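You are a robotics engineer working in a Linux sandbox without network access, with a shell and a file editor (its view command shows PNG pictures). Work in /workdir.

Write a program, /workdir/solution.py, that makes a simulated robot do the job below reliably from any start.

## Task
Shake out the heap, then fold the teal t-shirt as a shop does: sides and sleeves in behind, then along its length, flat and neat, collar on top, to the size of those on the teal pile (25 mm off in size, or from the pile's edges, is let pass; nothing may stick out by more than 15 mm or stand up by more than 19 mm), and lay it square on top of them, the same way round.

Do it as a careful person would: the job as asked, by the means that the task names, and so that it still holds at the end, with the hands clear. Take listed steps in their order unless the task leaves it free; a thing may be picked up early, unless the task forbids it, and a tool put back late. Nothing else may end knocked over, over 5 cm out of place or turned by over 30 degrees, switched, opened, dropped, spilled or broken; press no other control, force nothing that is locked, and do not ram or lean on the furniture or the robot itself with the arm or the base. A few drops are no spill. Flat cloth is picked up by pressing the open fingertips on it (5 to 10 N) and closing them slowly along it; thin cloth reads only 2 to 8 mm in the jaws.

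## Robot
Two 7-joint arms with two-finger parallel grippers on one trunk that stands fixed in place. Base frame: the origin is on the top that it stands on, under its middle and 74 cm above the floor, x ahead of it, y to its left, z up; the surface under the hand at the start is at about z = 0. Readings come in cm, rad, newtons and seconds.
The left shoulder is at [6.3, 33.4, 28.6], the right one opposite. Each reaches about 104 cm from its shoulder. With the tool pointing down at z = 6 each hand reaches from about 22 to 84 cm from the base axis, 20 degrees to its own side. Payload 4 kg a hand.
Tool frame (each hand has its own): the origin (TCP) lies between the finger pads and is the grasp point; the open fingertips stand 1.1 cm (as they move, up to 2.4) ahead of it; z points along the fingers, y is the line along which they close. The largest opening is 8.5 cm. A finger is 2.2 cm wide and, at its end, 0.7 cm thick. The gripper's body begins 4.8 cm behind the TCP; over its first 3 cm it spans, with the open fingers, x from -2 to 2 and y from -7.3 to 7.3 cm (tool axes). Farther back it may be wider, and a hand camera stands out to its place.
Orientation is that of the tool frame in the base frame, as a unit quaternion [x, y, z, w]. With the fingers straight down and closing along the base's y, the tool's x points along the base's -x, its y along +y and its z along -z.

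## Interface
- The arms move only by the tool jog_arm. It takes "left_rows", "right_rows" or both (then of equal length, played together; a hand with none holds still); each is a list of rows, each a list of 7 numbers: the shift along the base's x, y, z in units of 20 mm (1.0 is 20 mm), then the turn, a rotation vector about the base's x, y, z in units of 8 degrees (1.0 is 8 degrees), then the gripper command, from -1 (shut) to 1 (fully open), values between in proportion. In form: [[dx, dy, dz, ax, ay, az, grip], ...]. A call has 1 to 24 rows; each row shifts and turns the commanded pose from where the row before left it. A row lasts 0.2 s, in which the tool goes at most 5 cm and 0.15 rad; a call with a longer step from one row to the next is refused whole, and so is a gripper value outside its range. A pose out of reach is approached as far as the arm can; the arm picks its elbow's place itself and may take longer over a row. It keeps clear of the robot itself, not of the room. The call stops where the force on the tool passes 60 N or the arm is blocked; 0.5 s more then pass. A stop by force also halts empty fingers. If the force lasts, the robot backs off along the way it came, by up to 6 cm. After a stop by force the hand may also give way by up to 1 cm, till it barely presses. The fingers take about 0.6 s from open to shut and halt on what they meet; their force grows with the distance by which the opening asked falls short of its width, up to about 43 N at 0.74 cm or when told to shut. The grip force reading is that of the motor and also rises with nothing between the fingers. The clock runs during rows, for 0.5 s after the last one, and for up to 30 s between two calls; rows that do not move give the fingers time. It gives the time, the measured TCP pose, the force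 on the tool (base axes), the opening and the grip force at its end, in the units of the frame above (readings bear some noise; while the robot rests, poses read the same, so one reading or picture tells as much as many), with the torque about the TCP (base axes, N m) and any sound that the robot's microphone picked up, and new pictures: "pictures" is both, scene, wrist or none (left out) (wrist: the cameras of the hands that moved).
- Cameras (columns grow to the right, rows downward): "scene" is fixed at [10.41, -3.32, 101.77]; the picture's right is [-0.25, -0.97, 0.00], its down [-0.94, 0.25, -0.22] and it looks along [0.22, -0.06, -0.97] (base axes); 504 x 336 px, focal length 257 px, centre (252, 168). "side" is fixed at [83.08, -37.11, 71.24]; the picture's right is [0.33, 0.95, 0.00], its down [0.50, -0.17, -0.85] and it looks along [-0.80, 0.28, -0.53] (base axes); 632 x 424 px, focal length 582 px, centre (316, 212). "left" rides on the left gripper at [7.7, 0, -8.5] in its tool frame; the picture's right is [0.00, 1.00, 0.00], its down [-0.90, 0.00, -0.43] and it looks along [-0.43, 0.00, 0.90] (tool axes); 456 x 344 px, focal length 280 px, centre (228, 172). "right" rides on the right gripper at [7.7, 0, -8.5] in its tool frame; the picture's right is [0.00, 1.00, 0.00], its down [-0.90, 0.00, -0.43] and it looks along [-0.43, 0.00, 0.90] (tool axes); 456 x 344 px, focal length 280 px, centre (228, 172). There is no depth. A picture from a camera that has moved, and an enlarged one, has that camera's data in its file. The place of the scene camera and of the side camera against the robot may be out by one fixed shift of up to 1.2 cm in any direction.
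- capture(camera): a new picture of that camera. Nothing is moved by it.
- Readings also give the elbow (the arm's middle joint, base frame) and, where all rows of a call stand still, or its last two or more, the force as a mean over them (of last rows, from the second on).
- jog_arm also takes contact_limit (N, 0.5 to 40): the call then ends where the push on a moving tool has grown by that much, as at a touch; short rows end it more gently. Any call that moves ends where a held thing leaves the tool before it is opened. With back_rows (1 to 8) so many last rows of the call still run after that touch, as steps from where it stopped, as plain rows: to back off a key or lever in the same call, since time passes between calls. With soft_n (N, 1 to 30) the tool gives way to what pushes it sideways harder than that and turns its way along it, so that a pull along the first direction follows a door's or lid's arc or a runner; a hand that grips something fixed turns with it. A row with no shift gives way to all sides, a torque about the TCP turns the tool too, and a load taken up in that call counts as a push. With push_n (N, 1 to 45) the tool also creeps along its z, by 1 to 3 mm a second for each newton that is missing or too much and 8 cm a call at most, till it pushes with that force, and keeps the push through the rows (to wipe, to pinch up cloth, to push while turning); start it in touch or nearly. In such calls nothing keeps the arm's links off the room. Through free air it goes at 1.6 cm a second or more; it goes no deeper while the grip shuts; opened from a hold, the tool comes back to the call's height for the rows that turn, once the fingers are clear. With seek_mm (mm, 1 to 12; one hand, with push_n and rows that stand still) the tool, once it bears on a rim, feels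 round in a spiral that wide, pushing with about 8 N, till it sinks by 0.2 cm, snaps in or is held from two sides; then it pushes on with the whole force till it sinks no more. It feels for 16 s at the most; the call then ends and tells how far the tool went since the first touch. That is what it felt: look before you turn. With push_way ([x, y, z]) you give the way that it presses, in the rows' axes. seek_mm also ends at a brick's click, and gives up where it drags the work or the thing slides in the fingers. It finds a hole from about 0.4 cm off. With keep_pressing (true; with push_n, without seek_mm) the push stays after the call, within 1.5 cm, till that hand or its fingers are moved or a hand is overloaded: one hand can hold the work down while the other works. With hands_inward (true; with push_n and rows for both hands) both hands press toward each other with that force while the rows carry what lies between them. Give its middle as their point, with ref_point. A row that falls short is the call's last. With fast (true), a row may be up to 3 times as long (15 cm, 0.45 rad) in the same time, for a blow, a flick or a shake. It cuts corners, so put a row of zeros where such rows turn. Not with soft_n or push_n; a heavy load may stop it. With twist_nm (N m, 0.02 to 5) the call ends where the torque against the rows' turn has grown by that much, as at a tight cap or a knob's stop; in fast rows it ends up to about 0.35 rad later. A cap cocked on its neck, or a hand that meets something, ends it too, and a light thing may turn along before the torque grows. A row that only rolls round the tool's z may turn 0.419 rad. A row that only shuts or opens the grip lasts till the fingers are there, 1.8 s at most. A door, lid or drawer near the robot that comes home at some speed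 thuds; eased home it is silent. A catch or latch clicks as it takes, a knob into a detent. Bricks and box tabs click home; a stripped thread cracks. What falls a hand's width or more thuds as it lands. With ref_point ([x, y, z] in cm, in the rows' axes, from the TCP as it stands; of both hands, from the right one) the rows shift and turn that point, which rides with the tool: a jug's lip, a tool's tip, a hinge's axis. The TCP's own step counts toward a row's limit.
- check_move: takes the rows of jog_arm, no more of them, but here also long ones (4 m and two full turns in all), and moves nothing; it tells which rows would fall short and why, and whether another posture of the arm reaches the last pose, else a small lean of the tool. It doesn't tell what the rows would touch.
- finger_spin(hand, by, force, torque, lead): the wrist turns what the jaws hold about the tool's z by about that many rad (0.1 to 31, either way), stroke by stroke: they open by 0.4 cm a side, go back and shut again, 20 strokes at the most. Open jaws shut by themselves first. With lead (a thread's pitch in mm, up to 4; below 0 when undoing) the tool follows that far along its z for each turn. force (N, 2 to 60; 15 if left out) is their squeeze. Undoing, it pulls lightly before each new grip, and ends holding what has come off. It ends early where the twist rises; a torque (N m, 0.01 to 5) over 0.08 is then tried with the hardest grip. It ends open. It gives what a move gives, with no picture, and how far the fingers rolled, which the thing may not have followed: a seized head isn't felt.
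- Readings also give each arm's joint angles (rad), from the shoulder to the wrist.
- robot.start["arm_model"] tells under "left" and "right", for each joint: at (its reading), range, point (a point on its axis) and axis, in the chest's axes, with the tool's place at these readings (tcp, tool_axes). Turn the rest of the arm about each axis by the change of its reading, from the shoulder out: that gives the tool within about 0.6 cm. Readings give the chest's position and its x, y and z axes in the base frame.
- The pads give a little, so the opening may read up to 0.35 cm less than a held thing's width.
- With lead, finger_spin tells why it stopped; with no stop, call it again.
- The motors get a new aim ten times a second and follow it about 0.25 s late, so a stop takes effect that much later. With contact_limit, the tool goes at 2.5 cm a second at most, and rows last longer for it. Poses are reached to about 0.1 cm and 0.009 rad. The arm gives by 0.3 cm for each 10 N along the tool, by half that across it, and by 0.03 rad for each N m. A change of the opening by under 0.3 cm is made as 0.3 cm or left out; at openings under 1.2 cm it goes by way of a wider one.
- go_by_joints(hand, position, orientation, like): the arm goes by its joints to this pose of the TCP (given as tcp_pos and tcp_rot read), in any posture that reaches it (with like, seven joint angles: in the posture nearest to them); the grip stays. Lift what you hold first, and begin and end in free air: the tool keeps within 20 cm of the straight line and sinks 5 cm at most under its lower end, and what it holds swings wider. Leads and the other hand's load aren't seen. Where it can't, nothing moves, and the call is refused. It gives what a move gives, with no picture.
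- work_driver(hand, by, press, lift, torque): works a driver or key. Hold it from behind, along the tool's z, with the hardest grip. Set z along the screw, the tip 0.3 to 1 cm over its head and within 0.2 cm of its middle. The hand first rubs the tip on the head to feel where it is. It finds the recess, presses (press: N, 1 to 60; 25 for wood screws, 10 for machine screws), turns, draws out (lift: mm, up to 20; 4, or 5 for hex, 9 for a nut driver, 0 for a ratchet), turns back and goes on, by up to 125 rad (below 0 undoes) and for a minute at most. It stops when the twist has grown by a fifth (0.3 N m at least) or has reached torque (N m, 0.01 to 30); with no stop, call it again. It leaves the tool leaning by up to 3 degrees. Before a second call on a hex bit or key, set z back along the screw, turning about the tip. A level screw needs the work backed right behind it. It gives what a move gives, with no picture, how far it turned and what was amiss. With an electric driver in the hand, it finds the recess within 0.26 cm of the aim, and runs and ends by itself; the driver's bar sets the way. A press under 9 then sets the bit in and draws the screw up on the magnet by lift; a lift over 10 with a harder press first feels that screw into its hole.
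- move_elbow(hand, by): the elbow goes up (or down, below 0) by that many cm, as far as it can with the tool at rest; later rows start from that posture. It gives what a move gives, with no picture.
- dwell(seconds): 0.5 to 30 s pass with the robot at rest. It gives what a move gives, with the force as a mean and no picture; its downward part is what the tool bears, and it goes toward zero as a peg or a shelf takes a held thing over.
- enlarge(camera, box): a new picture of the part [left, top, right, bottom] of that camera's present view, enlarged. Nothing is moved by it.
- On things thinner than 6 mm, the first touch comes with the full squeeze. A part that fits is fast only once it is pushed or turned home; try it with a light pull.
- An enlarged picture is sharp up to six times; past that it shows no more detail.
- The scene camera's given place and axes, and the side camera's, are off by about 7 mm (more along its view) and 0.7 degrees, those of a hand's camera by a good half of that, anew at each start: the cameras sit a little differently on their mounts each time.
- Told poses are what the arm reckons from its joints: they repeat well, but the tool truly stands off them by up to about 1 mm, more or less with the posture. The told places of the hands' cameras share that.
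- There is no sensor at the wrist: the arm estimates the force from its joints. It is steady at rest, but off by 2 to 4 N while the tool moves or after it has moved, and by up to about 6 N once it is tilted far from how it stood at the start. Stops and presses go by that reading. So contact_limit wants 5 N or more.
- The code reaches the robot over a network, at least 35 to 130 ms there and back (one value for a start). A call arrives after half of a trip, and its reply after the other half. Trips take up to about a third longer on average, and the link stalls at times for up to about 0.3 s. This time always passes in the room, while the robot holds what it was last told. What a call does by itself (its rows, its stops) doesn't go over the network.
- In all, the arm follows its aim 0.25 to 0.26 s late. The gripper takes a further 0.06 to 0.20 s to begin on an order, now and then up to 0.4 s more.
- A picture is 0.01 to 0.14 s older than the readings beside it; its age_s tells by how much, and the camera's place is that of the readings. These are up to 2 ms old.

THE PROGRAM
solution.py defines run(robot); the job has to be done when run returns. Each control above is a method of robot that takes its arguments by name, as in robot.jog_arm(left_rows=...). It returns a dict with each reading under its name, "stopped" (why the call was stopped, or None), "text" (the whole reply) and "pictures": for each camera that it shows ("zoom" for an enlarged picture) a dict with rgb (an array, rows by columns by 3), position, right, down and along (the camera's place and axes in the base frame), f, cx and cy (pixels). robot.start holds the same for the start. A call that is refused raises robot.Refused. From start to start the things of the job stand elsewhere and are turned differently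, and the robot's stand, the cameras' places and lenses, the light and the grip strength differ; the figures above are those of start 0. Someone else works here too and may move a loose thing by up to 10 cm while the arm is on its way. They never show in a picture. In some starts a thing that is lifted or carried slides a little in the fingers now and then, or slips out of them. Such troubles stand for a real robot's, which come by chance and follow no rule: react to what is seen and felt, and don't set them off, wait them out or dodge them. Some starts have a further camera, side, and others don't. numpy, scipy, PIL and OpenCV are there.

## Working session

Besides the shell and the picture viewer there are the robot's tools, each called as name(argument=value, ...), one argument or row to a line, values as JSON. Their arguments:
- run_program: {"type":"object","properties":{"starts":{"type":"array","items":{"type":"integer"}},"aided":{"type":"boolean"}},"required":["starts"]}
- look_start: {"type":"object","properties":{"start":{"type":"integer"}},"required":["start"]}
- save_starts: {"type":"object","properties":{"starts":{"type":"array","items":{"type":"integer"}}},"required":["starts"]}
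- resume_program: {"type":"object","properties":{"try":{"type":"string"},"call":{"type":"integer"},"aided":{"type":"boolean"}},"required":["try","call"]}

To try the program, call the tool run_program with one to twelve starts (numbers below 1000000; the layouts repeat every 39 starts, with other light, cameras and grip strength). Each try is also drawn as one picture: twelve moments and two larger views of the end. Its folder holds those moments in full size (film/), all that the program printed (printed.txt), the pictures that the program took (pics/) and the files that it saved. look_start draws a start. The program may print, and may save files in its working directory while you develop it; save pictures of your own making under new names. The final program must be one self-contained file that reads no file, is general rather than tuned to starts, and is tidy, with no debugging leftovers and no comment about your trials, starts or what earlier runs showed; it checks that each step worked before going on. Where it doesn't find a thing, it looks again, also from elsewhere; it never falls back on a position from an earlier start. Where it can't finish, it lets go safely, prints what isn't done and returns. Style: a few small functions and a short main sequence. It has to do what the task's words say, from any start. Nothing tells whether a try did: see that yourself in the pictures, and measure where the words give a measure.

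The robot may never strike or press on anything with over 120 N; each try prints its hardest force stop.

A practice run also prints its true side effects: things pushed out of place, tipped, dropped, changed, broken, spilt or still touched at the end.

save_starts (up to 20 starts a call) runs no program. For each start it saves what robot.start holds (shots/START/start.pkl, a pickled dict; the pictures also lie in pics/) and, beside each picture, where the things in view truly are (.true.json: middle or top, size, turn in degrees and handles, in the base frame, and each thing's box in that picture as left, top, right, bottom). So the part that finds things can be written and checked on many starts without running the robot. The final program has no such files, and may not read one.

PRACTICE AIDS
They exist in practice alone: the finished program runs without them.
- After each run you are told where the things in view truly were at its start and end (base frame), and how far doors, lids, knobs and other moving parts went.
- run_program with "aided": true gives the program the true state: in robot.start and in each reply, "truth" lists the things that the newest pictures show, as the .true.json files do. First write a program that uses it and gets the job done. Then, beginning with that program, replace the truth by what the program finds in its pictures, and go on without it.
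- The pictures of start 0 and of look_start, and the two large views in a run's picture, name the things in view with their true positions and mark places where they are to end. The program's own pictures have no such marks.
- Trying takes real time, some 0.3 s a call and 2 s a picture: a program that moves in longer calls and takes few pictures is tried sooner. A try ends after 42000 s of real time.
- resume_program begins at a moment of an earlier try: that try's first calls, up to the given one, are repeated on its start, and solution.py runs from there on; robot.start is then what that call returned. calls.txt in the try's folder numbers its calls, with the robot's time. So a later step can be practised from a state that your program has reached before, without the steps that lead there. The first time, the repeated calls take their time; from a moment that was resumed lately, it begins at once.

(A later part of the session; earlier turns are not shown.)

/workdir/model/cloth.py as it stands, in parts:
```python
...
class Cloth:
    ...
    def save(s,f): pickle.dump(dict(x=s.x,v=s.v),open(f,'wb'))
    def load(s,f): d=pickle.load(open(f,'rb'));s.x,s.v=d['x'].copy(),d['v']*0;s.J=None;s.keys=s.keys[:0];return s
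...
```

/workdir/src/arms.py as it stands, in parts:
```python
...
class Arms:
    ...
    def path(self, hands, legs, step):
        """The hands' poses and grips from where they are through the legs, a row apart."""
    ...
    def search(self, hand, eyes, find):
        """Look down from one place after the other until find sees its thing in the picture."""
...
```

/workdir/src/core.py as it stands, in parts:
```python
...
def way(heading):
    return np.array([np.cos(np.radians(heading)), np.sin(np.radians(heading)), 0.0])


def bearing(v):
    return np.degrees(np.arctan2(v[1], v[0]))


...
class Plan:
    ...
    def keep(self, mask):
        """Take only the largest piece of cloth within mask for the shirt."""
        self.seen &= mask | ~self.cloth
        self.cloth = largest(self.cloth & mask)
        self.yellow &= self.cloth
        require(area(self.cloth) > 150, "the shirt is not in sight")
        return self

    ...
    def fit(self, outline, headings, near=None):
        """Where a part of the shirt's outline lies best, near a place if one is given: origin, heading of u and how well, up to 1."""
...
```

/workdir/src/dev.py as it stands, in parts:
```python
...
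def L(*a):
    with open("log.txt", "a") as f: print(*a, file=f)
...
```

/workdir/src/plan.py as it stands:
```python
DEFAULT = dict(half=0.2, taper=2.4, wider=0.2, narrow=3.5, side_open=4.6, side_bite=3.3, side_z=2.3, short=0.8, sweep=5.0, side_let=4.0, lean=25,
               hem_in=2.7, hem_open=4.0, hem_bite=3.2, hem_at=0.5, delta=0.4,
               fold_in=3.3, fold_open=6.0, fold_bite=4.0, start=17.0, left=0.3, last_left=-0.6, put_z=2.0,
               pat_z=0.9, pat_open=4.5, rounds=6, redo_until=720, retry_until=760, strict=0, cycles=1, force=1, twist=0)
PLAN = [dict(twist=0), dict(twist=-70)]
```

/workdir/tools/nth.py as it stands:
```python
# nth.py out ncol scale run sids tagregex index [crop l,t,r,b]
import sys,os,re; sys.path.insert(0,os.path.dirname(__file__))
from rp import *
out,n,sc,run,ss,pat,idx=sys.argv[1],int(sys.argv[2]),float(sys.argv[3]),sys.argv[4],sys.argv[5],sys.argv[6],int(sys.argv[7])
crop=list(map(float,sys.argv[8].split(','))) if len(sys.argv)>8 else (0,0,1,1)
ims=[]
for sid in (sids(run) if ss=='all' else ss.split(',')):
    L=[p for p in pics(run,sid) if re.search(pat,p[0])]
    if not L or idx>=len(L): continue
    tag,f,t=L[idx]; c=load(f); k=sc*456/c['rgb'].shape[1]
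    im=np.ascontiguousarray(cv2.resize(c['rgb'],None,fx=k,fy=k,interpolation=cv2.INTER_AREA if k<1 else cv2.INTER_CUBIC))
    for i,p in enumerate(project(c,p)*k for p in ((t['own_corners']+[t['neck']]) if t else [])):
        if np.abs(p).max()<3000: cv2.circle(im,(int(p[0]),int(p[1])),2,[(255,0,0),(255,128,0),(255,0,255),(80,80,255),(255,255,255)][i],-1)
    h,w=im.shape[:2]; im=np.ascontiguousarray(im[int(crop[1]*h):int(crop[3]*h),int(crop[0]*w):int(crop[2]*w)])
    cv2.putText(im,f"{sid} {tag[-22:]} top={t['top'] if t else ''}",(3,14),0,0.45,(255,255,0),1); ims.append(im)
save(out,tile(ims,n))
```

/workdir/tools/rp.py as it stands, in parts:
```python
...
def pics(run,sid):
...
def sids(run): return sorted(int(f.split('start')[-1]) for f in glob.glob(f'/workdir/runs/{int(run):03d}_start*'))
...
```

View /workdir/view/a.png

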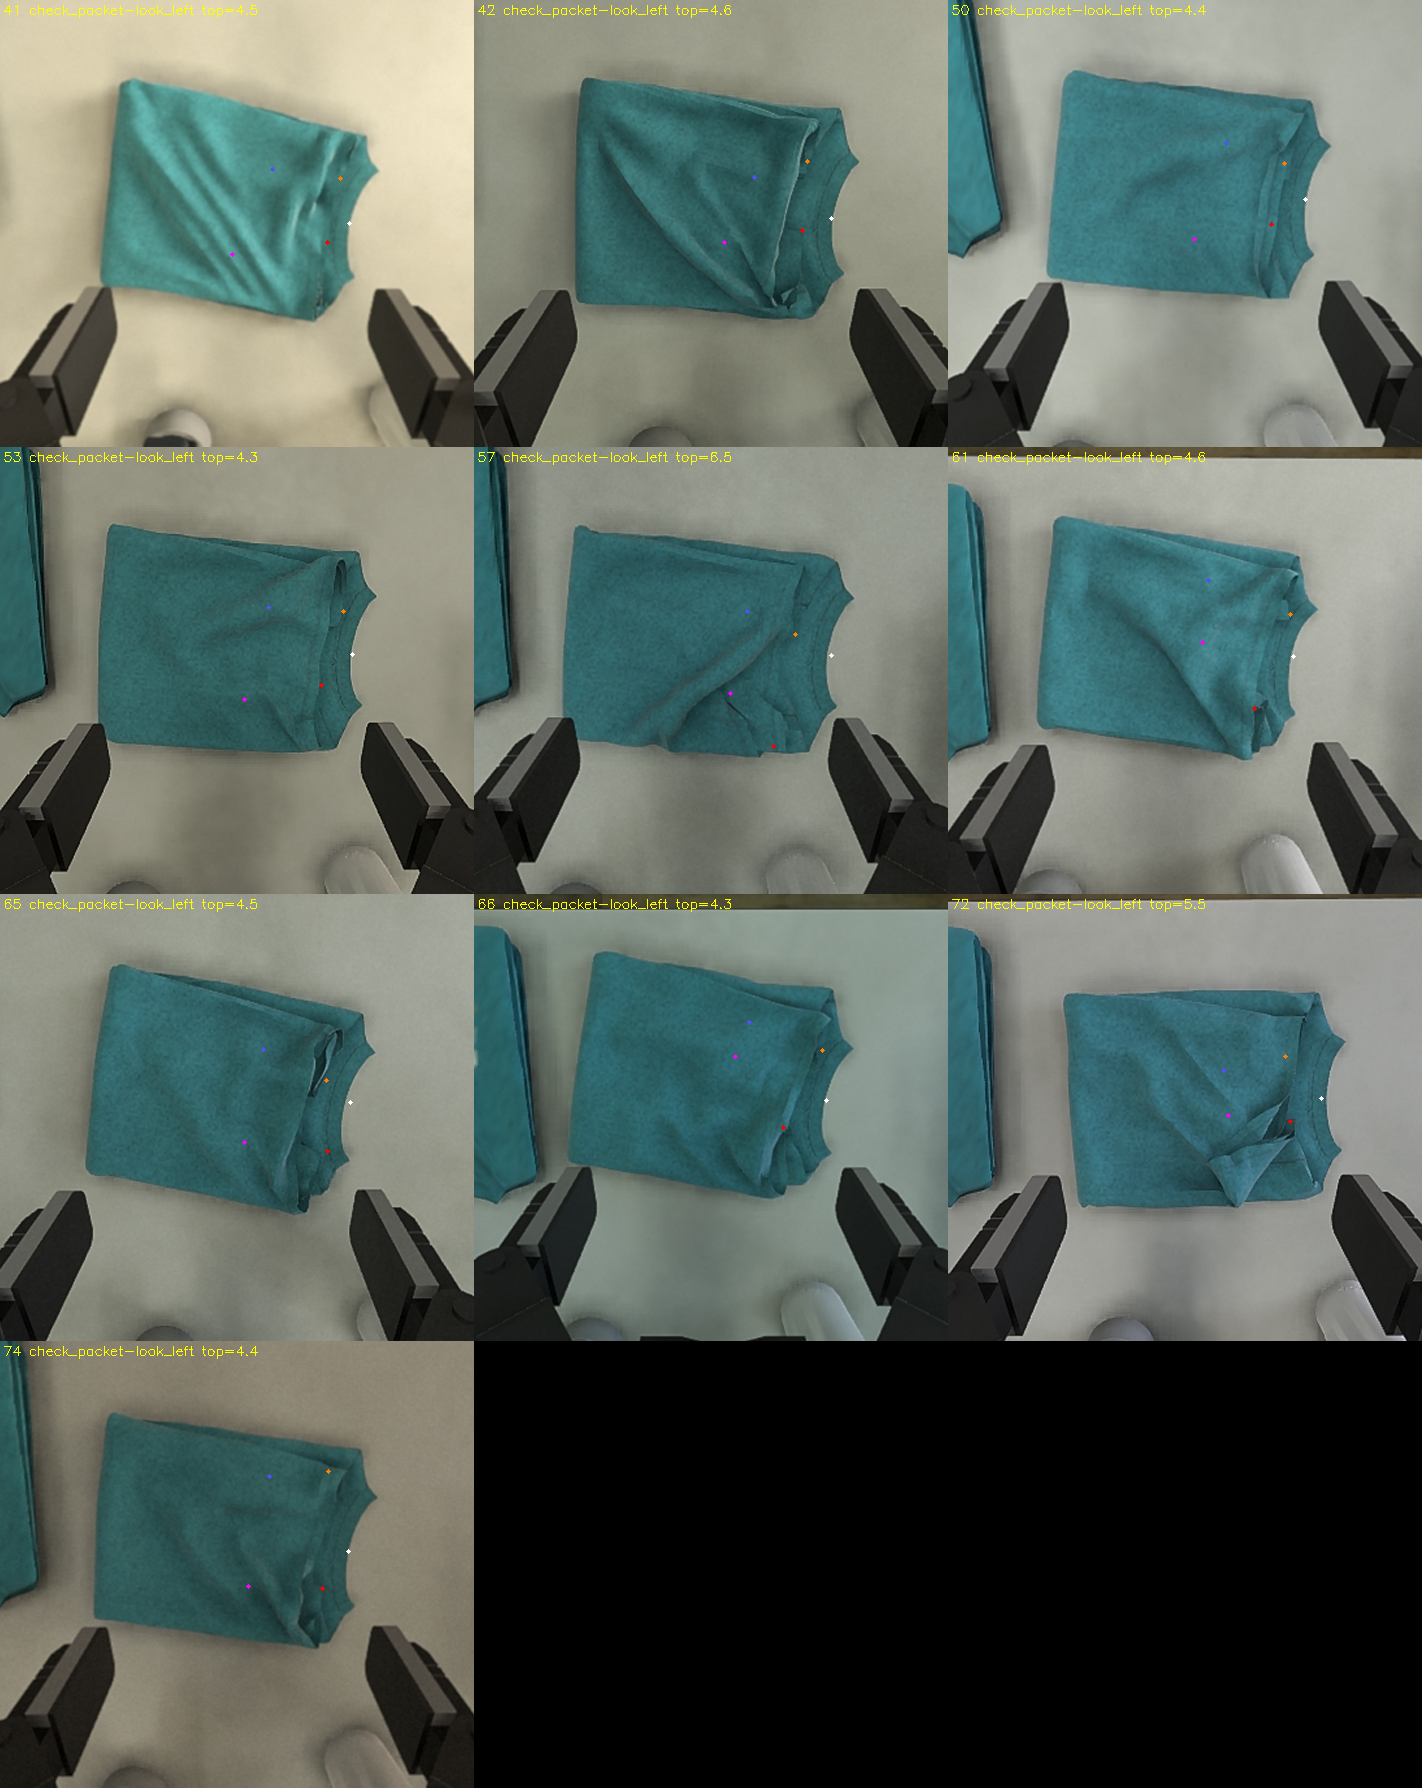

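View /workdir/view/b.png

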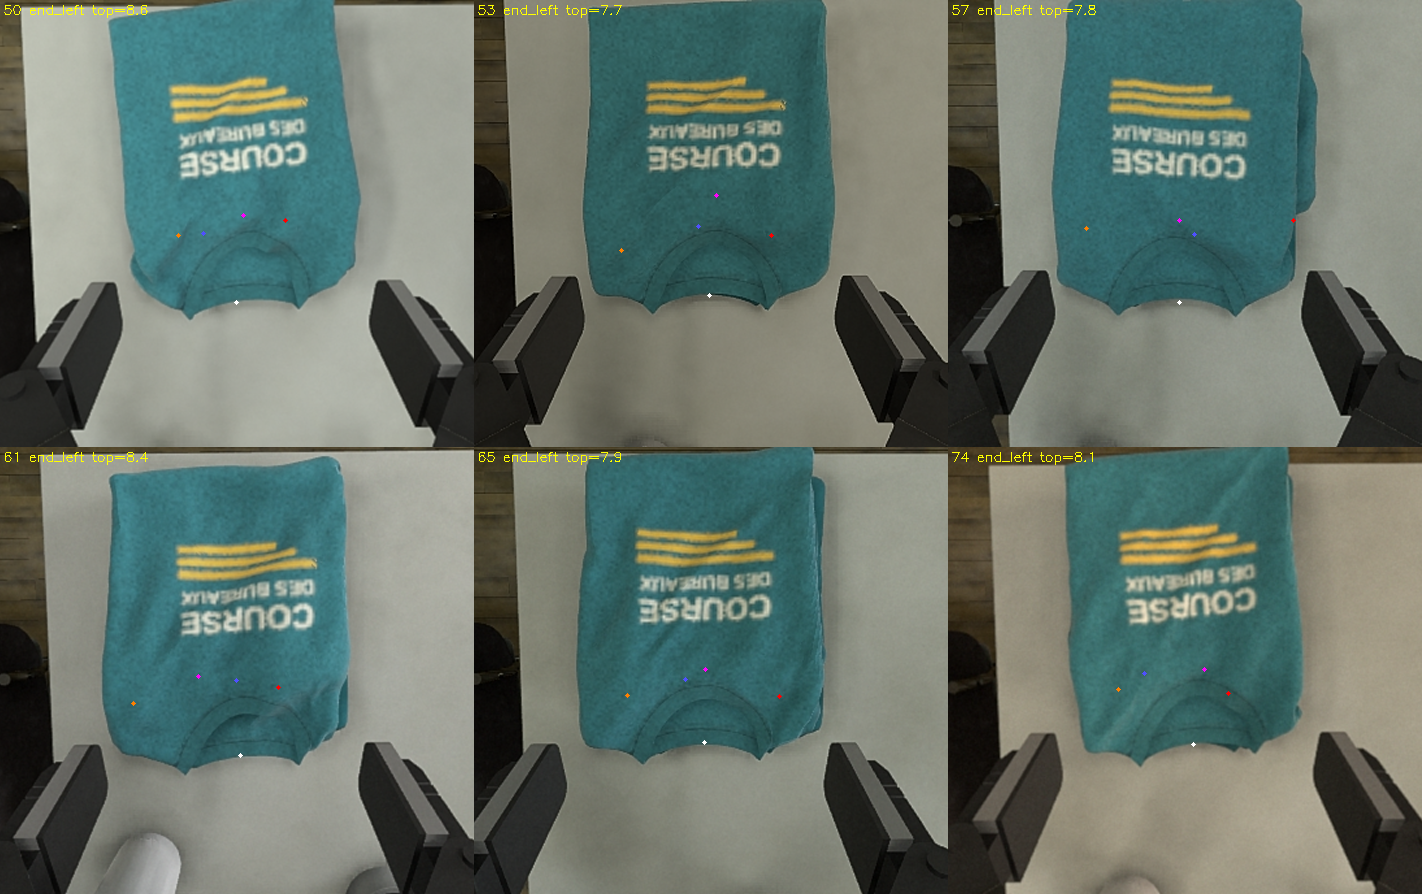

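```bash
cd /workdir && for d in runs/019_* runs/020_*; do echo "== $d $(grep -E '^## pile ' $d/log.txt | head -1 | grep -oE 'middle=\[[^]]*\]')"; awk '/fold_length/{f=1} /check_packet/{if(f)exit} f' $d/log.txt | grep -E "took|fold_length/move|lay_edge/set_grip|corners" | sed -E 's/real=[0-9]+//; s/F\[[^]]*\]//g; s/q\[[^]]*\]//g' | cut -c1-170 | awk '/corners/&&/##/{print} /took/{print} /fold_length\/move/{l=$0} END{print l}'; done
```

```text
== runs/019_start41 middle=[47.2, 39.9, 0.0]
## took widths=[47.0, 28.0] forces=[24.5, 24.9]
114 fold_length/move t=285.4  | [22.81, -17.83, 4.85]  w0.4/25.0 | [42.57, -23.08, 4.76]  w0.25/24.8 
== runs/019_start42 middle=[49.2, 39.8, 0.0]
## took widths=[43.0, 23.0] forces=[26.9, 26.7]
105 fold_length/move t=267.9  | [24.77, -15.66, 4.84]  w0.41/26.9 | [45.63, -20.15, 4.66]  w0.23/26.4 
== runs/019_start49 middle=[42.6, 19.2, 0.0]

== runs/019_start50 middle=[51.1, 22.2, 0.0]
## took widths=[24.0, 31.0] forces=[32.4, 36.0]
104 fold_length/move t=267.6  | [29.93, -27.77, 4.83]  w0.2/32.2 | [49.18, -30.42, 4.79]  w0.27/35.9 
== runs/019_start53 middle=[49.3, 23.7, 0.0]
## took widths=[24.0, 31.0] forces=[42.6, 43.1]
103 fold_length/move t=266.0  | [28.74, -25.89, 4.82]  w0.24/42.7 | [49.37, -28.64, 4.68]  w0.27/42.6 
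== runs/019_start57 middle=[49.6, 20.7, 0.0]
## took widths=[0.0, 21.0] forces=[17.1, 28.5]
## took widths=[21.0, 21.0] forces=[39.0, 28.7]
113 fold_length/move t=275.1  | [28.61, -30.16, 4.76]  w0.16/39.1 | [49.56, -32.88, 4.7]  w0.21/27.4 
== runs/019_start58 middle=[41.5, 40.1, 0.0]
## took widths=[0.0, 0.0] forces=[31.9, 33.8]
## took widths=[0.0, 0.0] forces=[31.1, 34.3]
## took widths=[0.0, 0.0] forces=[30.5, 31.5]

== runs/019_start61 middle=[40.3, 20.1, 0.0]
## took widths=[31.0, 23.0] forces=[23.6, 26.0]
111 fold_length/move t=289.1  | [25.5, -28.88, 4.75]  w0.31/24.1 | [45.75, -33.46, 4.79]  w0.23/26.0 
== runs/019_start65 middle=[51.0, 40.2, 0.0]
## took widths=[23.0, 49.0] forces=[31.0, 30.8]
108 fold_length/move t=271.0  | [26.08, -19.31, 4.88]  w0.23/31.1 | [46.54, -22.78, 4.73]  w0.4/31.6 
== runs/019_start66 middle=[41.5, 20.0, 0.0]
## took widths=[20.0, 28.0] forces=[32.1, 32.0]
111 fold_length/move t=264.8  | [26.88, -28.04, 4.78]  w0.16/32.0 | [46.48, -31.97, 4.62]  w0.28/31.7 
== runs/019_start72 middle=[41.1, 29.2, 0.0]
## took widths=[24.0, 24.0] forces=[23.1, 21.3]
113 fold_length/move t=284.5  | [24.71, -19.09, 4.86]  w0.24/22.7 | [44.77, -23.41, 4.63]  w0.24/21.3 
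== runs/019_start74 middle=[47.7, 24.9, 0.0]
## took widths=[28.0, 24.0] forces=[18.1, 44.3]
104 fold_length/move t=274.0  | [25.98, -25.67, 4.85]  w0.24/17.8 | [45.53, -29.33, 4.58]  w0.24/44.8 
== runs/020_start101 middle=[50.7, 20.4, 0.0]
## took widths=[32.0, 36.0] forces=[31.0, 30.4]
109 fold_length/move t=273.9  | [28.92, -29.17, 4.91]  w0.32/30.2  | [49.48, -32.11, 4.75]  w0.32/30.8  
== runs/020_start103 middle=[43.3, 34.8, 0.0]
## took widths=[28.0, 52.0] forces=[19.6, 19.7]
121 fold_length/move t=291.0  | [26.97, -19.15, 4.81]  w0.28/19.9  | [47.37, -22.87, 4.71]  w0.44/20.2  
== runs/020_start108 middle=[48.6, 30.2, 0.0]
## took widths=[23.0, 32.0] forces=[43.7, 43.6]
118 fold_length/move t=296.8  | [29.83, -20.21, 4.88]  w0.23/43.6  | [51.52, -22.33, 4.62]  w0.32/43.6  
== runs/020_start78 middle=[37.5, 24.5, 0.0]
## took widths=[24.0, 24.0] forces=[43.0, 42.8]
112 fold_length/move t=272.0  | [25.62, -25.59, 4.83]  w0.24/43.2  | [46.14, -29.49, 4.69]  w0.2/42.7  
== runs/020_start80 middle=[46.9, 40.0, 0.0]
## took widths=[32.0, 23.0] forces=[41.7, 41.0]
116 fold_length/move t=284.9  | [23.33, -16.77, 4.83]  w0.32/41.9  | [45.1, -22.31, 4.65]  w0.23/41.6  
== runs/020_start84 middle=[52.3, 39.3, 0.0]
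## took widths=[28.0, 32.0] forces=[33.5, 33.4]
108 fold_length/move t=261.2  | [26.78, -20.64, 4.83]  w0.28/33.7  | [46.64, -24.52, 4.69]  w0.28/33.6  
== runs/020_start85 middle=[44.9, 31.3, 0.0]
## took widths=[24.0, 24.0] forces=[42.1, 42.1]
109 fold_length/move t=261.8  | [27.68, -19.56, 4.7]  w0.24/41.7  | [47.61, -22.81, 4.72]  w0.24/42.3  
== runs/020_start86 middle=[49.5, 36.6, 0.0]
## took widths=[25.0, 25.0] forces=[39.0, 16.1]
110 fold_length/move t=282.8  | [25.49, -20.91, 4.77]  w0.25/38.5  | [46.19, -25.26, 4.59]  w0.2/14.6  
== runs/020_start90 middle=[40.4, 30.7, 0.0]

== runs/020_start91 middle=[49.7, 22.5, 0.0]
## took widths=[21.0, 25.0] forces=[37.5, 37.6]
108 fold_length/move t=271.5  | [29.14, -27.13, 4.83]  w0.21/38.0  | [50.13, -30.04, 4.75]  w0.21/38.0  
== runs/020_start97 middle=[41.1, 39.9, 0.0]
## took widths=[32.0, 44.0] forces=[27.2, 27.1]
112 fold_length/move t=283.1  | [26.13, -18.64, 4.76]  w0.32/27.0  | [46.25, -22.72, 4.72]  w0.4/27.0  
== runs/020_start99 middle=[39.7, 19.9, 0.0]
## took widths=[29.0, 31.0] forces=[44.9, 44.8]
114 fold_length/move t=269.3  | [27.04, -27.74, 4.83]  w0.29/44.4  | [46.67, -31.93, 4.64]  w0.31/45.3  
```

```bash
cd /workdir && python tools/nth.py view/a.png 3 1.1 19 57,72,42,66,50,53 ^fold_length 0 && python tools/nth.py view/b.png 3 1.1 20 80,99,101,85,108,91 ^fold_length 0 && python -c "
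import cv2,numpy as np
cv2.imwrite('view/a.png',np.vstack([cv2.imread('view/a.png'),cv2.imread('view/b.png')]))"
```

```text
(no output)
```

View /workdir/view/a.png

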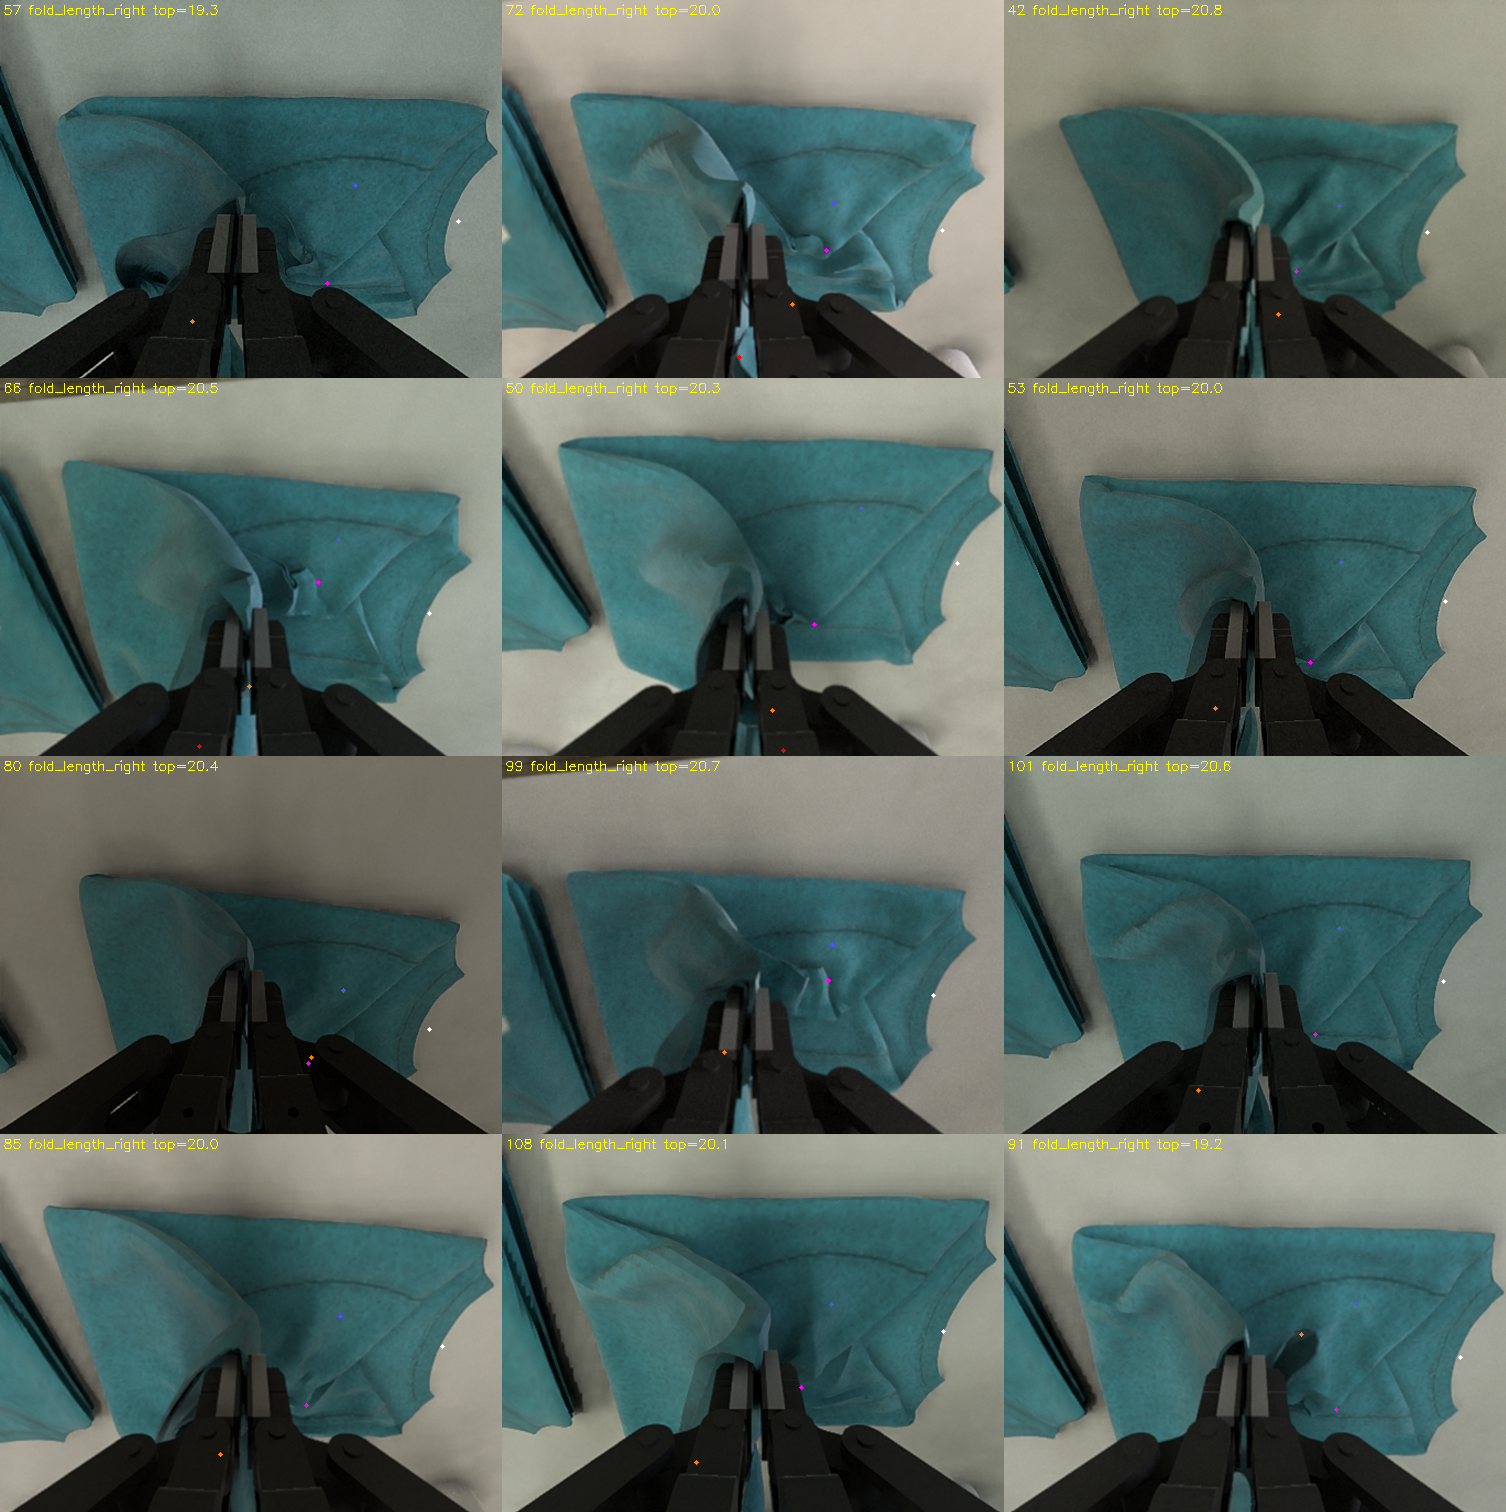

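```bash
cd /workdir && cat > /tmp/h.py <<'E'
import sys,re,numpy as np; sys.path.insert(0,'/workdir/tools')
from rp import *
for run in sys.argv[1:]:
  for sid in sids(run):
    log=open(f'/workdir/runs/{int(run):03d}_start{sid}/log.txt').read()
    P=[p for p in pics(run,sid) if re.search('fold_second_side-overview',p[0])]
    ls=[l for l in log.splitlines() if 'fold_length/take_corners/scoop/take/pinch' in l]
    if not P or not ls: continue
    t=P[0][2]; B=np.array(t['box'])[:,:2]; H=B[np.argsort(B[:,1])[2:]]; H=H[np.argsort(H[:,0])]
    d=(H[1]-H[0]); W=np.linalg.norm(d); d/=W; n=np.array([d[1],-d[0]])
    out=[]
    for l in ls:
        Lp,Rp=[np.array(eval(x)) for x in re.findall(r'\| (\[.*?\])',l)]; w=re.findall(r'w([\d.]+/[\d.]+)',l); F=[eval(x)[2] for x in re.findall(r'F(\[.*?\])',l)]
        if '/move' in l: continue
        out.append('L(%.1f,%.1f,z%.2f F%.0f) R(%.1f,%.1f,z%.2f F%.0f) %s'%((Lp[:2]-H[0])@d,(Lp[:2]-H[0])@n,Lp[2],F[0],-(Rp[:2]-H[1])@d,(Rp[:2]-H[1])@n,Rp[2],F[1],w))
    print(run,sid,'W%.1f'%W,'x%.1f'%H[0][0],out[0],'...',out[-1][-30:] if len(out)>1 else '', re.findall(r'q\[.*?\]',ls[-1])[0])
E
python /tmp/h.py 17 18 19 20
```

```text
Traceback (most recent call last):
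  File "/tmp/h.py", line 16, in <module>
    print(run,sid,'W%.1f'%W,'x%.1f'%H[0][0],out[0],'...',out[-1][-30:] if len(out)>1 else '', re.findall(r'q\[.*?\]',ls[-1])[0])
                                                                                              ~~~~~~~~~~~~~~~~~~~~~~~~~~~~~~^^^
IndexError: list index out of range
```

```bash
cd /workdir && sed -i "s/ls\[-1\])\[0\])/ls[-1])[:1])/" /tmp/h.py && python /tmp/h.py 17 18 19 20
```

```text
19 41 W24.6 x15.2 L(3.2,3.3,z2.90 F7) R(1.6,2.7,z2.72 F4) ['0.47/24.6', '0.28/12.0'] ... F2) ['0.47/24.5', '0.28/24.9'] []
19 42 W25.7 x19.8 L(2.5,3.7,z2.80 F6) R(2.5,2.7,z2.93 F6) ['0.43/26.9', '0.23/26.7'] ...  []
19 50 W24.9 x17.9 L(2.9,3.3,z2.85 F8) R(3.0,2.7,z2.76 F8) ['0.24/32.5', '0.61/5.9'] ... F1) ['0.24/32.4', '0.31/36.0'] []
19 53 W25.7 x19.1 L(2.9,2.8,z2.76 F7) R(2.3,2.6,z2.83 F4) ['0.24/42.6', '0.31/43.1'] ...  []
19 57 W25.5 x18.1 L(3.1,0.7,z2.80 F4) R(1.6,1.2,z2.94 F4) ['0.0/17.1', '0.21/28.5'] ... F5) ['0.21/39.0', '0.21/28.7'] []
19 58 W28.5 x24.6 L(-2.5,7.5,z2.92 F1) R(12.2,5.3,z3.01 F0) ['0.0/31.9', '0.0/33.8'] ... 7 F0) ['0.0/30.5', '0.0/31.5'] []
19 61 W25.1 x13.4 L(1.7,1.9,z3.01 F3) R(2.8,2.4,z3.01 F5) ['0.31/23.6', '0.57/2.2'] ... F4) ['0.31/23.6', '0.23/26.0'] []
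19 65 W25.9 x17.9 L(4.3,2.6,z2.78 F9) R(1.2,2.8,z2.80 F6) ['0.52/5.2', '0.65/5.7'] ... -0) ['0.23/31.0', '0.49/30.8'] []
19 66 W24.8 x12.5 L(2.8,2.2,z2.81 F10) R(2.1,2.8,z2.76 F4) ['0.2/32.1', '0.28/32.0'] ...  []
19 72 W25.5 x13.1 L(2.4,3.1,z2.79 F8) R(3.1,2.7,z2.92 F5) ['0.68/2.7', '0.24/20.9'] ... F5) ['0.24/23.1', '0.24/21.3'] []
19 74 W24.5 x13.5 L(2.5,2.7,z2.83 F8) R(2.2,2.4,z2.96 F5) ['0.59/6.7', '0.24/44.6'] ... F5) ['0.28/18.1', '0.24/44.3'] []
20 78 W25.4 x13.9 L(1.1,2.1,z2.76 F6) R(3.6,2.0,z2.95 F5) ['0.24/43.0', '0.24/42.8'] ...  ['q[1.3, 0.6, 0.1]']
20 80 W28.0 x12.9 L(4.5,2.3,z2.93 F7) R(1.9,2.6,z2.93 F7) ['0.39/8.9', '0.48/6.2'] ... F1) ['0.32/41.7', '0.23/41.0'] ['q[0.5, 0.6, -0.1]']
20 84 W25.4 x17.7 L(3.4,2.7,z2.80 F9) R(2.2,2.9,z2.87 F6) ['0.28/33.5', '0.32/33.4'] ...  ['q[0.5, 0.6, -0.2]']
20 85 W24.2 x13.6 L(3.0,2.2,z2.84 F7) R(1.7,2.0,z2.97 F6) ['0.24/42.1', '0.24/42.1'] ...  ['q[0.7, 0.6, -0.3]']
20 86 W26.0 x16.9 L(3.6,2.4,z2.87 F8) R(1.8,2.5,z2.81 F6) ['0.25/39.0', '0.25/16.1'] ...  ['q[0.6, 0.6, -0.2]']
20 91 W26.5 x17.9 L(2.9,1.8,z3.16 F5) R(2.8,1.6,z3.21 F7) ['0.21/37.5', '0.25/37.6'] ...  ['q[1.3, 0.6, 0.2]']
20 97 W25.5 x15.3 L(3.5,2.9,z2.90 F6) R(2.0,2.9,z2.95 F3) ['0.56/3.7', '0.44/26.7'] ... F4) ['0.32/27.2', '0.44/27.1'] ['q[0.4, 0.6, -0.3]']
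20 99 W25.4 x13.2 L(2.7,2.6,z2.89 F5) R(2.8,2.9,z2.82 F9) ['0.29/45.4', '0.43/10.9'] ... F1) ['0.29/44.9', '0.31/44.8'] ['q[1.3, 0.6, 0.0]']
20 101 W25.3 x18.9 L(3.1,2.4,z2.87 F5) R(2.0,2.5,z2.94 F6) ['0.32/30.3', '0.48/8.8'] ... F1) ['0.32/31.0', '0.36/30.4'] ['q[1.3, 0.6, 0.2]']
20 103 W25.3 x12.8 L(4.5,2.1,z2.91 F5) R(0.7,2.3,z2.93 F4) ['0.64/2.6', '0.56/12.9'] ... F4) ['0.28/19.6', '0.52/19.7'] ['q[0.5, 0.6, -0.2]']
20 108 W26.1 x18.0 L(2.9,2.7,z2.81 F6) R(2.0,2.6,z2.81 F7) ['0.23/44.3', '0.53/5.5'] ... F2) ['0.23/43.7', '0.32/43.6'] ['q[1.1, 0.6, 0.1]']
```

```bash
cd /workdir && cat old/src19/plan.py; cat > /tmp/k2.py <<'E'
import sys,re,numpy as np; sys.path.insert(0,'/workdir/tools')
from rp import *
G={}; exec(open('/workdir/src/core.py').read(),G); way=G['way']; bearing=G['bearing']
rows=[]
for run in (19,20):
  for sid in sids(run):
    log=open(f'/workdir/runs/{int(run):03d}_start{sid}/log.txt').read()
    P=pics(run,sid); g=lambda pat:[p for p in P if re.search(pat,p[0])]
    if not g('^end'): continue
    c,yaw=max(eval(re.search(r'## true (.*)',log).group(1)),key=lambda p:p[0][2]); a=(yaw+180)%180-90
    f=lambda p:np.r_[(np.array(p[:2])-c[:2])@np.array([way(a)[:2],way(a+90)[:2]]).T]
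    ln=[l for l in log.splitlines() if 'lay_on_pile/take_corners/scoop/take/pinch' in l][-1]
    Lp,Rp=[np.array(eval(x))[:2] for x in re.findall(r'\| (\[.*?\])',ln)]; w=[float(x) for x in re.findall(r'w([\d.]+)/',ln)]
    d=(Lp-Rp)/np.linalg.norm(Lp-Rp); mid=(Lp+Rp)/2; n=np.array([d[1],-d[0]])
    pk=g('check_packet')[0]; t=pk[2]
    pl=G['Plan'](load(pk[1]),1.3); pl.keep(np.linalg.norm(pl.xyz[...,:2]-(mid+np.array(t['neck'][:2]))/2,axis=-1)<23)
    o,h,sc=pl.fit([(3,-12),*G['COLLAR'],(3,12)],range(63,115,3))
    cl=pl.xyz[pl.cloth][:,:2]-mid; al,la=cl@n,cl@d
    cen=lambda lo,hi:(la[(al>lo)&(al<hi)].max()+la[(al>lo)&(al<hi)].min())/2
    box=G['box_round'](pl); bh=(box.heading+180)%180
    tn=(np.array(t['neck'][:2])-mid)@d; mn=(o[:2]+2.2*way(h)[:2]-mid)@d
    B=np.array(t['box'])[:,:2]; H=B[np.argsort(B[:,1])[2:]]; H=H[np.argsort(H[:,0])]
    bite=[(Rp-H[0])@n,(Lp-H[1])@n]
    pm=re.findall(r'## pile pile=\{middle=(\[.*?\]) heading=(\S+)',log)[-1]; pe=f(eval(pm[0]))[1]; he=float(pm[1])-a
    V=eval(re.search(r'start \d+ (.*)',log).group(1))
    fin=g('^(end|pat)')[-1][2]
    B=np.array([f(p) for p in fin['box']]); s=B[np.argsort(B[:,0])]; far=s[2:][np.argsort(s[2:,1])]
    rot=np.degrees(np.arctan2(far[0,0]-far[1,0],far[1,1]-far[0,1]))-he
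    # aimed axis: from start to last
    lastv=pe+17*np.radians(he)+V.get('last_left',0); line=lastv-33*np.radians(he)
    finv=f(fin['neck'])[1]-line; st=V['left']-V.get('last_left',0)
    rows.append([tn,mn,cen(al.max()-9,al.max()-6),bite[0]-bite[1],w[0]-w[1],finv,rot,st,run==20])
    print(run,sid,'true %.1f meas %.1f (%.2f, h %.0f) sh %.1f grip-h %.1f box-h %.1f bite R%.1f L%.1f fin %.1f rot %.1f st %.1f'%(tn,mn,sc,h,rows[-1][2],bearing(-n),bh,*bite,finv,rot,st))
R=np.array(rows); np.save('/tmp/k2.npy',R); print(np.corrcoef(R.T).round(2)); print(R.mean(0).round(2),R.std(0).round(2))
for y in (5,6):
  for xs in ([0],[1],[2],[1,2],[1,3],[1,4],[2,4],[1,2,4],[1,3,4]):
    X=np.column_stack([np.ones(len(R)),R[:,xs]]); b=np.linalg.lstsq(X,R[:,y],rcond=None)[0]; print(y,xs,b.round(2),np.sqrt(((R[:,y]-X@b)**2).sum()/(len(R)-len(b))).round(2))
E
python /tmp/k2.py
```

```text
DEFAULT = dict(half=0.2, taper=2.6, wider=0.0, narrow=3.8, side_open=4.6, side_bite=3.3, side_z=2.3, short=0.8, sweep=5.0, side_let=4.0, lean=25,
               hem_in=2.7, hem_open=4.0, hem_bite=3.2, hem_at=0.5, delta=1.5,
               fold_in=3.3, fold_open=6.0, fold_bite=4.0, start=17.0, left=1.0, put_z=2.0,
               lump=2.4, pats=3, pat_z=0.9, pat_open=4.5, rounds=3, redo_until=0, retry_until=200, strict=0)
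F8, FS = dict(fold_open=7.0, fold_bite=4.0, fold_in=2.8), dict(fold_open=5.0, fold_bite=3.4, fold_in=2.8)
PLAN = {10: {}, 22: dict(narrow=3.0, taper=2.0, delta=0.8), 27: dict(narrow=4.6, taper=3.2, pat_open=2.5), 3: dict(side_z=3.0, delta=2.2, **F8),
        26: dict(pat_open=2.5, **FS), 11: dict(narrow=3.0, side_bite=2.8, side_open=4.0, pat_z=0.6), 14: dict(delta=0.8, pat_open=6.5, **FS),
        19: dict(side_z=3.0, narrow=4.6, pat_open=2.5, pat_z=0.6), 2: dict(wider=0.6, put_z=2.6), 33: dict(wider=0.6, narrow=4.6, taper=3.2, **F8),
        18: dict(side_z=1.8, delta=2.2, pat_open=6.5), 35: dict(wider=0.6, side_let=3.2, sweep=4.0, **FS)}
19 50 true 1.5 meas 1.1 (0.92, h 85) sh 0.7 grip-h 82.7 box-h 84.1 bite R3.4 L3.4 fin 1.9 rot 0.6 st 1.0
19 53 true 0.8 meas 1.2 (0.90, h 85) sh 0.3 grip-h 84.7 box-h 84.3 bite R2.9 L3.0 fin 0.1 rot 3.4 st 1.0
19 57 true 0.6 meas 1.0 (0.90, h 84) sh 0.1 grip-h 85.2 box-h 83.8 bite R3.5 L2.6 fin 0.9 rot 1.9 st 1.0
19 61 true 0.2 meas -0.5 (0.91, h 82) sh -0.6 grip-h 82.1 box-h 81.2 bite R2.2 L2.9 fin -0.0 rot 1.4 st 1.0
19 65 true 1.8 meas 1.2 (0.89, h 80) sh -0.5 grip-h 80.4 box-h 79.3 bite R2.4 L1.8 fin 0.9 rot 3.5 st 1.0
19 74 true -0.3 meas -0.2 (0.90, h 81) sh -0.3 grip-h 83.0 box-h 81.7 bite R2.8 L2.7 fin -0.7 rot 3.7 st 1.0
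20 78 true -0.5 meas -0.5 (0.93, h 83) sh 0.1 grip-h 83.8 box-h 84.7 bite R2.9 L2.9 fin 0.4 rot 0.0 st 0.9
20 80 true -1.4 meas -1.4 (0.91, h 79) sh -0.9 grip-h 81.0 box-h 80.1 bite R2.8 L2.3 fin -2.5 rot 5.3 st 0.9
20 84 true -2.0 meas -2.0 (0.89, h 82) sh -1.7 grip-h 85.5 box-h 82.6 bite R3.8 L3.7 fin -4.3 rot 5.9 st 0.9
20 85 true -0.2 meas -0.4 (0.92, h 81) sh -0.9 grip-h 82.4 box-h 80.5 bite R2.1 L2.1 fin -0.6 rot 3.3 st 0.9
20 86 true -0.0 meas -0.5 (0.88, h 79) sh -1.4 grip-h 80.7 box-h 78.7 bite R2.9 L4.1 fin -1.8 rot 3.8 st 0.9
20 91 true 0.9 meas 0.4 (0.90, h 84) sh 0.2 grip-h 85.0 box-h 85.8 bite R2.4 L2.4 fin 2.8 rot -0.4 st 0.9
20 97 true -0.3 meas -0.9 (0.91, h 81) sh -0.9 grip-h 82.8 box-h 80.8 bite R4.0 L3.3 fin -1.9 rot 4.8 st 0.9
20 99 true -0.2 meas -0.3 (0.92, h 83) sh -0.5 grip-h 84.5 box-h 83.9 bite R3.3 L3.1 fin 1.8 rot -1.1 st 0.9
20 101 true -1.0 meas -1.1 (0.90, h 85) sh -0.8 grip-h 87.8 box-h 84.7 bite R2.8 L3.1 fin -1.3 rot 2.1 st 0.9
20 103 true 0.2 meas -0.0 (0.93, h 79) sh -0.1 grip-h 80.6 box-h 79.8 bite R4.0 L3.3 fin -2.0 rot 0.9 st 0.9
20 108 true 0.1 meas 0.1 (0.89, h 85) sh -0.3 grip-h 86.0 box-h 84.8 bite R2.9 L3.4 fin -0.8 rot 4.1 st 0.9
[[ 1.    0.94  0.68  0.06 -0.02  0.75 -0.41  0.6  -0.6 ]
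 [ 0.94  1.    0.78  0.15 -0.08  0.75 -0.4   0.65 -0.65]
 [ 0.68  0.78  1.    0.21 -0.38  0.75 -0.64  0.49 -0.49]
 [ 0.06  0.15  0.21  1.    0.29  0.02  0.03  0.13 -0.13]
 [-0.02 -0.08 -0.38  0.29  1.   -0.31  0.51 -0.    0.  ]
 [ 0.75  0.75  0.75  0.02 -0.31  1.   -0.76  0.39 -0.39]
 [-0.41 -0.4  -0.64  0.03  0.51 -0.76  1.   -0.05  0.05]
 [ 0.6   0.65  0.49  0.13 -0.    0.39 -0.05  1.   -1.  ]
 [-0.6  -0.65 -0.49 -0.13  0.   -0.39  0.05 -1.    1.  ]]
[ 0.01 -0.17 -0.44  0.07  0.   -0.42  2.54  0.94  0.65] [0.92 0.9  0.61 0.51 0.09 1.76 2.01 0.05 0.48]
5 [0] [-0.43  1.43] 1.24
5 [1] [-0.18  1.47] 1.23
5 [2] [0.54 2.18] 1.23
5 [1, 2] [0.26 0.82 1.23] 1.17
5 [1, 3] [-0.15  1.49 -0.34] 1.26
5 [1, 4] [-0.17  1.43 -4.95] 1.18
5 [2, 4] [ 0.53  2.15 -0.53] 1.27
5 [1, 2, 4] [ 0.14  0.98  0.87 -3.04] 1.18
5 [1, 3, 4] [-0.16  1.43 -0.08 -4.8 ] 1.23
6 [0] [ 2.55 -0.89] 1.95
6 [1] [ 2.39 -0.9 ] 1.96
6 [2] [ 1.61 -2.11] 1.65
6 [1, 2] [ 1.42  0.54 -2.73] 1.68
6 [1, 3] [ 2.36 -0.93  0.35] 2.02
6 [1, 4] [ 2.37 -0.81 10.99] 1.72
6 [2, 4] [ 1.76 -1.71  7.22] 1.58
6 [1, 2, 4] [ 1.69  0.17 -1.93  6.79] 1.64
6 [1, 3, 4] [ 2.39 -0.79 -0.26 11.45] 1.78
```

```bash
cd /workdir && cat > /tmp/c.py <<'E'
import sys,re,numpy as np,glob
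R=[]
for d in sorted(glob.glob('/workdir/runs/01[6-9]_*')+glob.glob('/workdir/runs/020_*')):
    L=open(d+'/log.txt').read().splitlines()
    i=[k for k,l in enumerate(L) if l.startswith('## tip ')]
    if not i: continue
    i=i[0]; m=re.search(r'(\[\[.*?\]\]) neck',L[i-1]); C=np.array(eval(m.group(1))); c=C[C[:,2].argmin()]
    g=[l for l in L[i:i+5] if 'set_grip' in l or 'squeeze' in l]
    if not g: continue
    p=np.array(eval(re.search(r'\| (\[.*?\])',g[-1]).group(1))); w=re.search(r'w([\d.]+)',g[-1]).group(1)
    R.append(np.r_[c-p,float(w)]); print(d[-12:],(c-p).round(1),w,end=' | ')
R=np.array(R); print(); print(R.mean(0),R.std(0))
E
python /tmp/c.py
```

```text
s/016_start0 [ 0.9  0.4 -2.3] 0.36 | /016_start12 [ 0.7  1.6 -1.4] 0.33 | /016_start13 [-0.3 -0.3 -2.6] 0.4 | /016_start19 [-0.   1.8 -2. ] 0.25 | s/016_start2 [-0.1  0.7 -2.4] 0.24 | /016_start21 [-0.4  1.  -2.1] 0.28 | /016_start23 [-0.6  2.1 -1.7] 0.24 | /016_start25 [ 0.4  1.5 -1.8] 0.29 | /016_start30 [ 0.2  1.  -2.2] 0.27 | s/016_start6 [ 0.3 -0.1 -2.4] 0.24 | s/016_start7 [ 0.2  1.8 -1.8] 0.24 | s/016_start8 [ 0.4 -0.4 -2.5] 0.29 | s/017_start0 [-0.2  1.2 -2.4] 0.28 | /017_start12 [ 0.3  2.  -1.5] 0.2 | /017_start13 [-0.3  0.5 -2.5] 0.28 | /017_start19 [-0.3  2.1 -2.1] 0.25 | s/017_start2 [ 0.   0.6 -2.3] 0.32 | /017_start21 [-0.5  1.2 -2.4] 0.28 | /017_start23 [-1.1  2.2 -1.9] 0.28 | /017_start25 [-0.2  1.7 -1.8] 0.29 | /017_start30 [-0.1  0.2 -2.1] 0.36 | s/017_start6 [ 0.6  0.3 -2.3] 0.24 | s/017_start7 [ 0.1  1.7 -1.9] 0.29 | s/017_start8 [ 2.   1.4 -3.2] 0.32 | s/018_start0 [ 0.3  0.3 -2.4] 0.4 | /018_start12 [ 0.4  1.8 -1.5] 0.23 | /018_start13 [-0.8  0.6 -2.4] 0.24 | /018_start19 [-0.5  1.6 -2.1] 0.29 | s/018_start2 [-0.4  0.6 -2.5] 0.27 | /018_start21 [-0.2  1.1 -2.4] 0.25 | /018_start23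 [-0.5  1.9 -1.9] 0.28 | /018_start25 [-0.   1.8 -1.9] 0.29 | /018_start30 [ 0.3  1.2 -2.2] 0.27 | s/018_start6 [ 0.2  0.2 -2.2] 0.24 | s/018_start7 [ 0.1  1.4 -1.8] 0.29 | s/018_start8 [ 4.3 10.8 -5.4] 0.4 | /019_start41 [ 0.2  1.1 -2.5] 0.28 | /019_start42 [ 0.7  0.8 -2.1] 0.29 | /019_start49 [-0.2  2.  -2.2] 0.41 | /019_start50 [ 0.7  0.1 -2. ] 0.31 | /019_start53 [ 0.6  1.7 -1.8] 0.27 | /019_start57 [ 0.3  1.9 -1.5] 0.23 | /019_start58 [-0.7  1.1 -2.5] 0.31 | /019_start61 [ 0.1  0.8 -2.2] 0.29 | /019_start65 [-0.3  0.4 -1.6] 0.32 | /019_start66 [ 0.2  1.4 -2.2] 0.24 | /019_start72 [ 0.   1.2 -2.4] 0.4 | /019_start74 [-0.   1.4 -2.2] 0.24 | 020_start101 [-0.3  1.3 -2.2] 0.28 | 020_start103 [-0.1  1.3 -2.5] 0.32 | 020_start108 [ 0.   1.2 -1.9] 0.23 | /020_start78 [-0.   1.2 -2.4] 0.36 | /020_start80 [ 0.7  0.7 -2. ] 0.32 | /020_start84 [-0.1  0.8 -2.4] 0.24 | /020_start85 [ 0.6  1.1 -2.1] 0.24 | /020_start86 [ 1.4 -0.1 -2. ] 0.31 | /020_start90 [-0.8  1.6 -1.8] 0.27 | /020_start91 [-1.3 -0.  -2.1] 0.32 | /020_start97 [ 0.2  1.  -3.9] 0.32 | /020_start99 [-0.1  1.3 -2.4] 0.24 | 
[ 0.11733333  1.247      -2.22166667  0.2885    ] [0.76744786 1.40290568 0.57545682 0.04881342]
```

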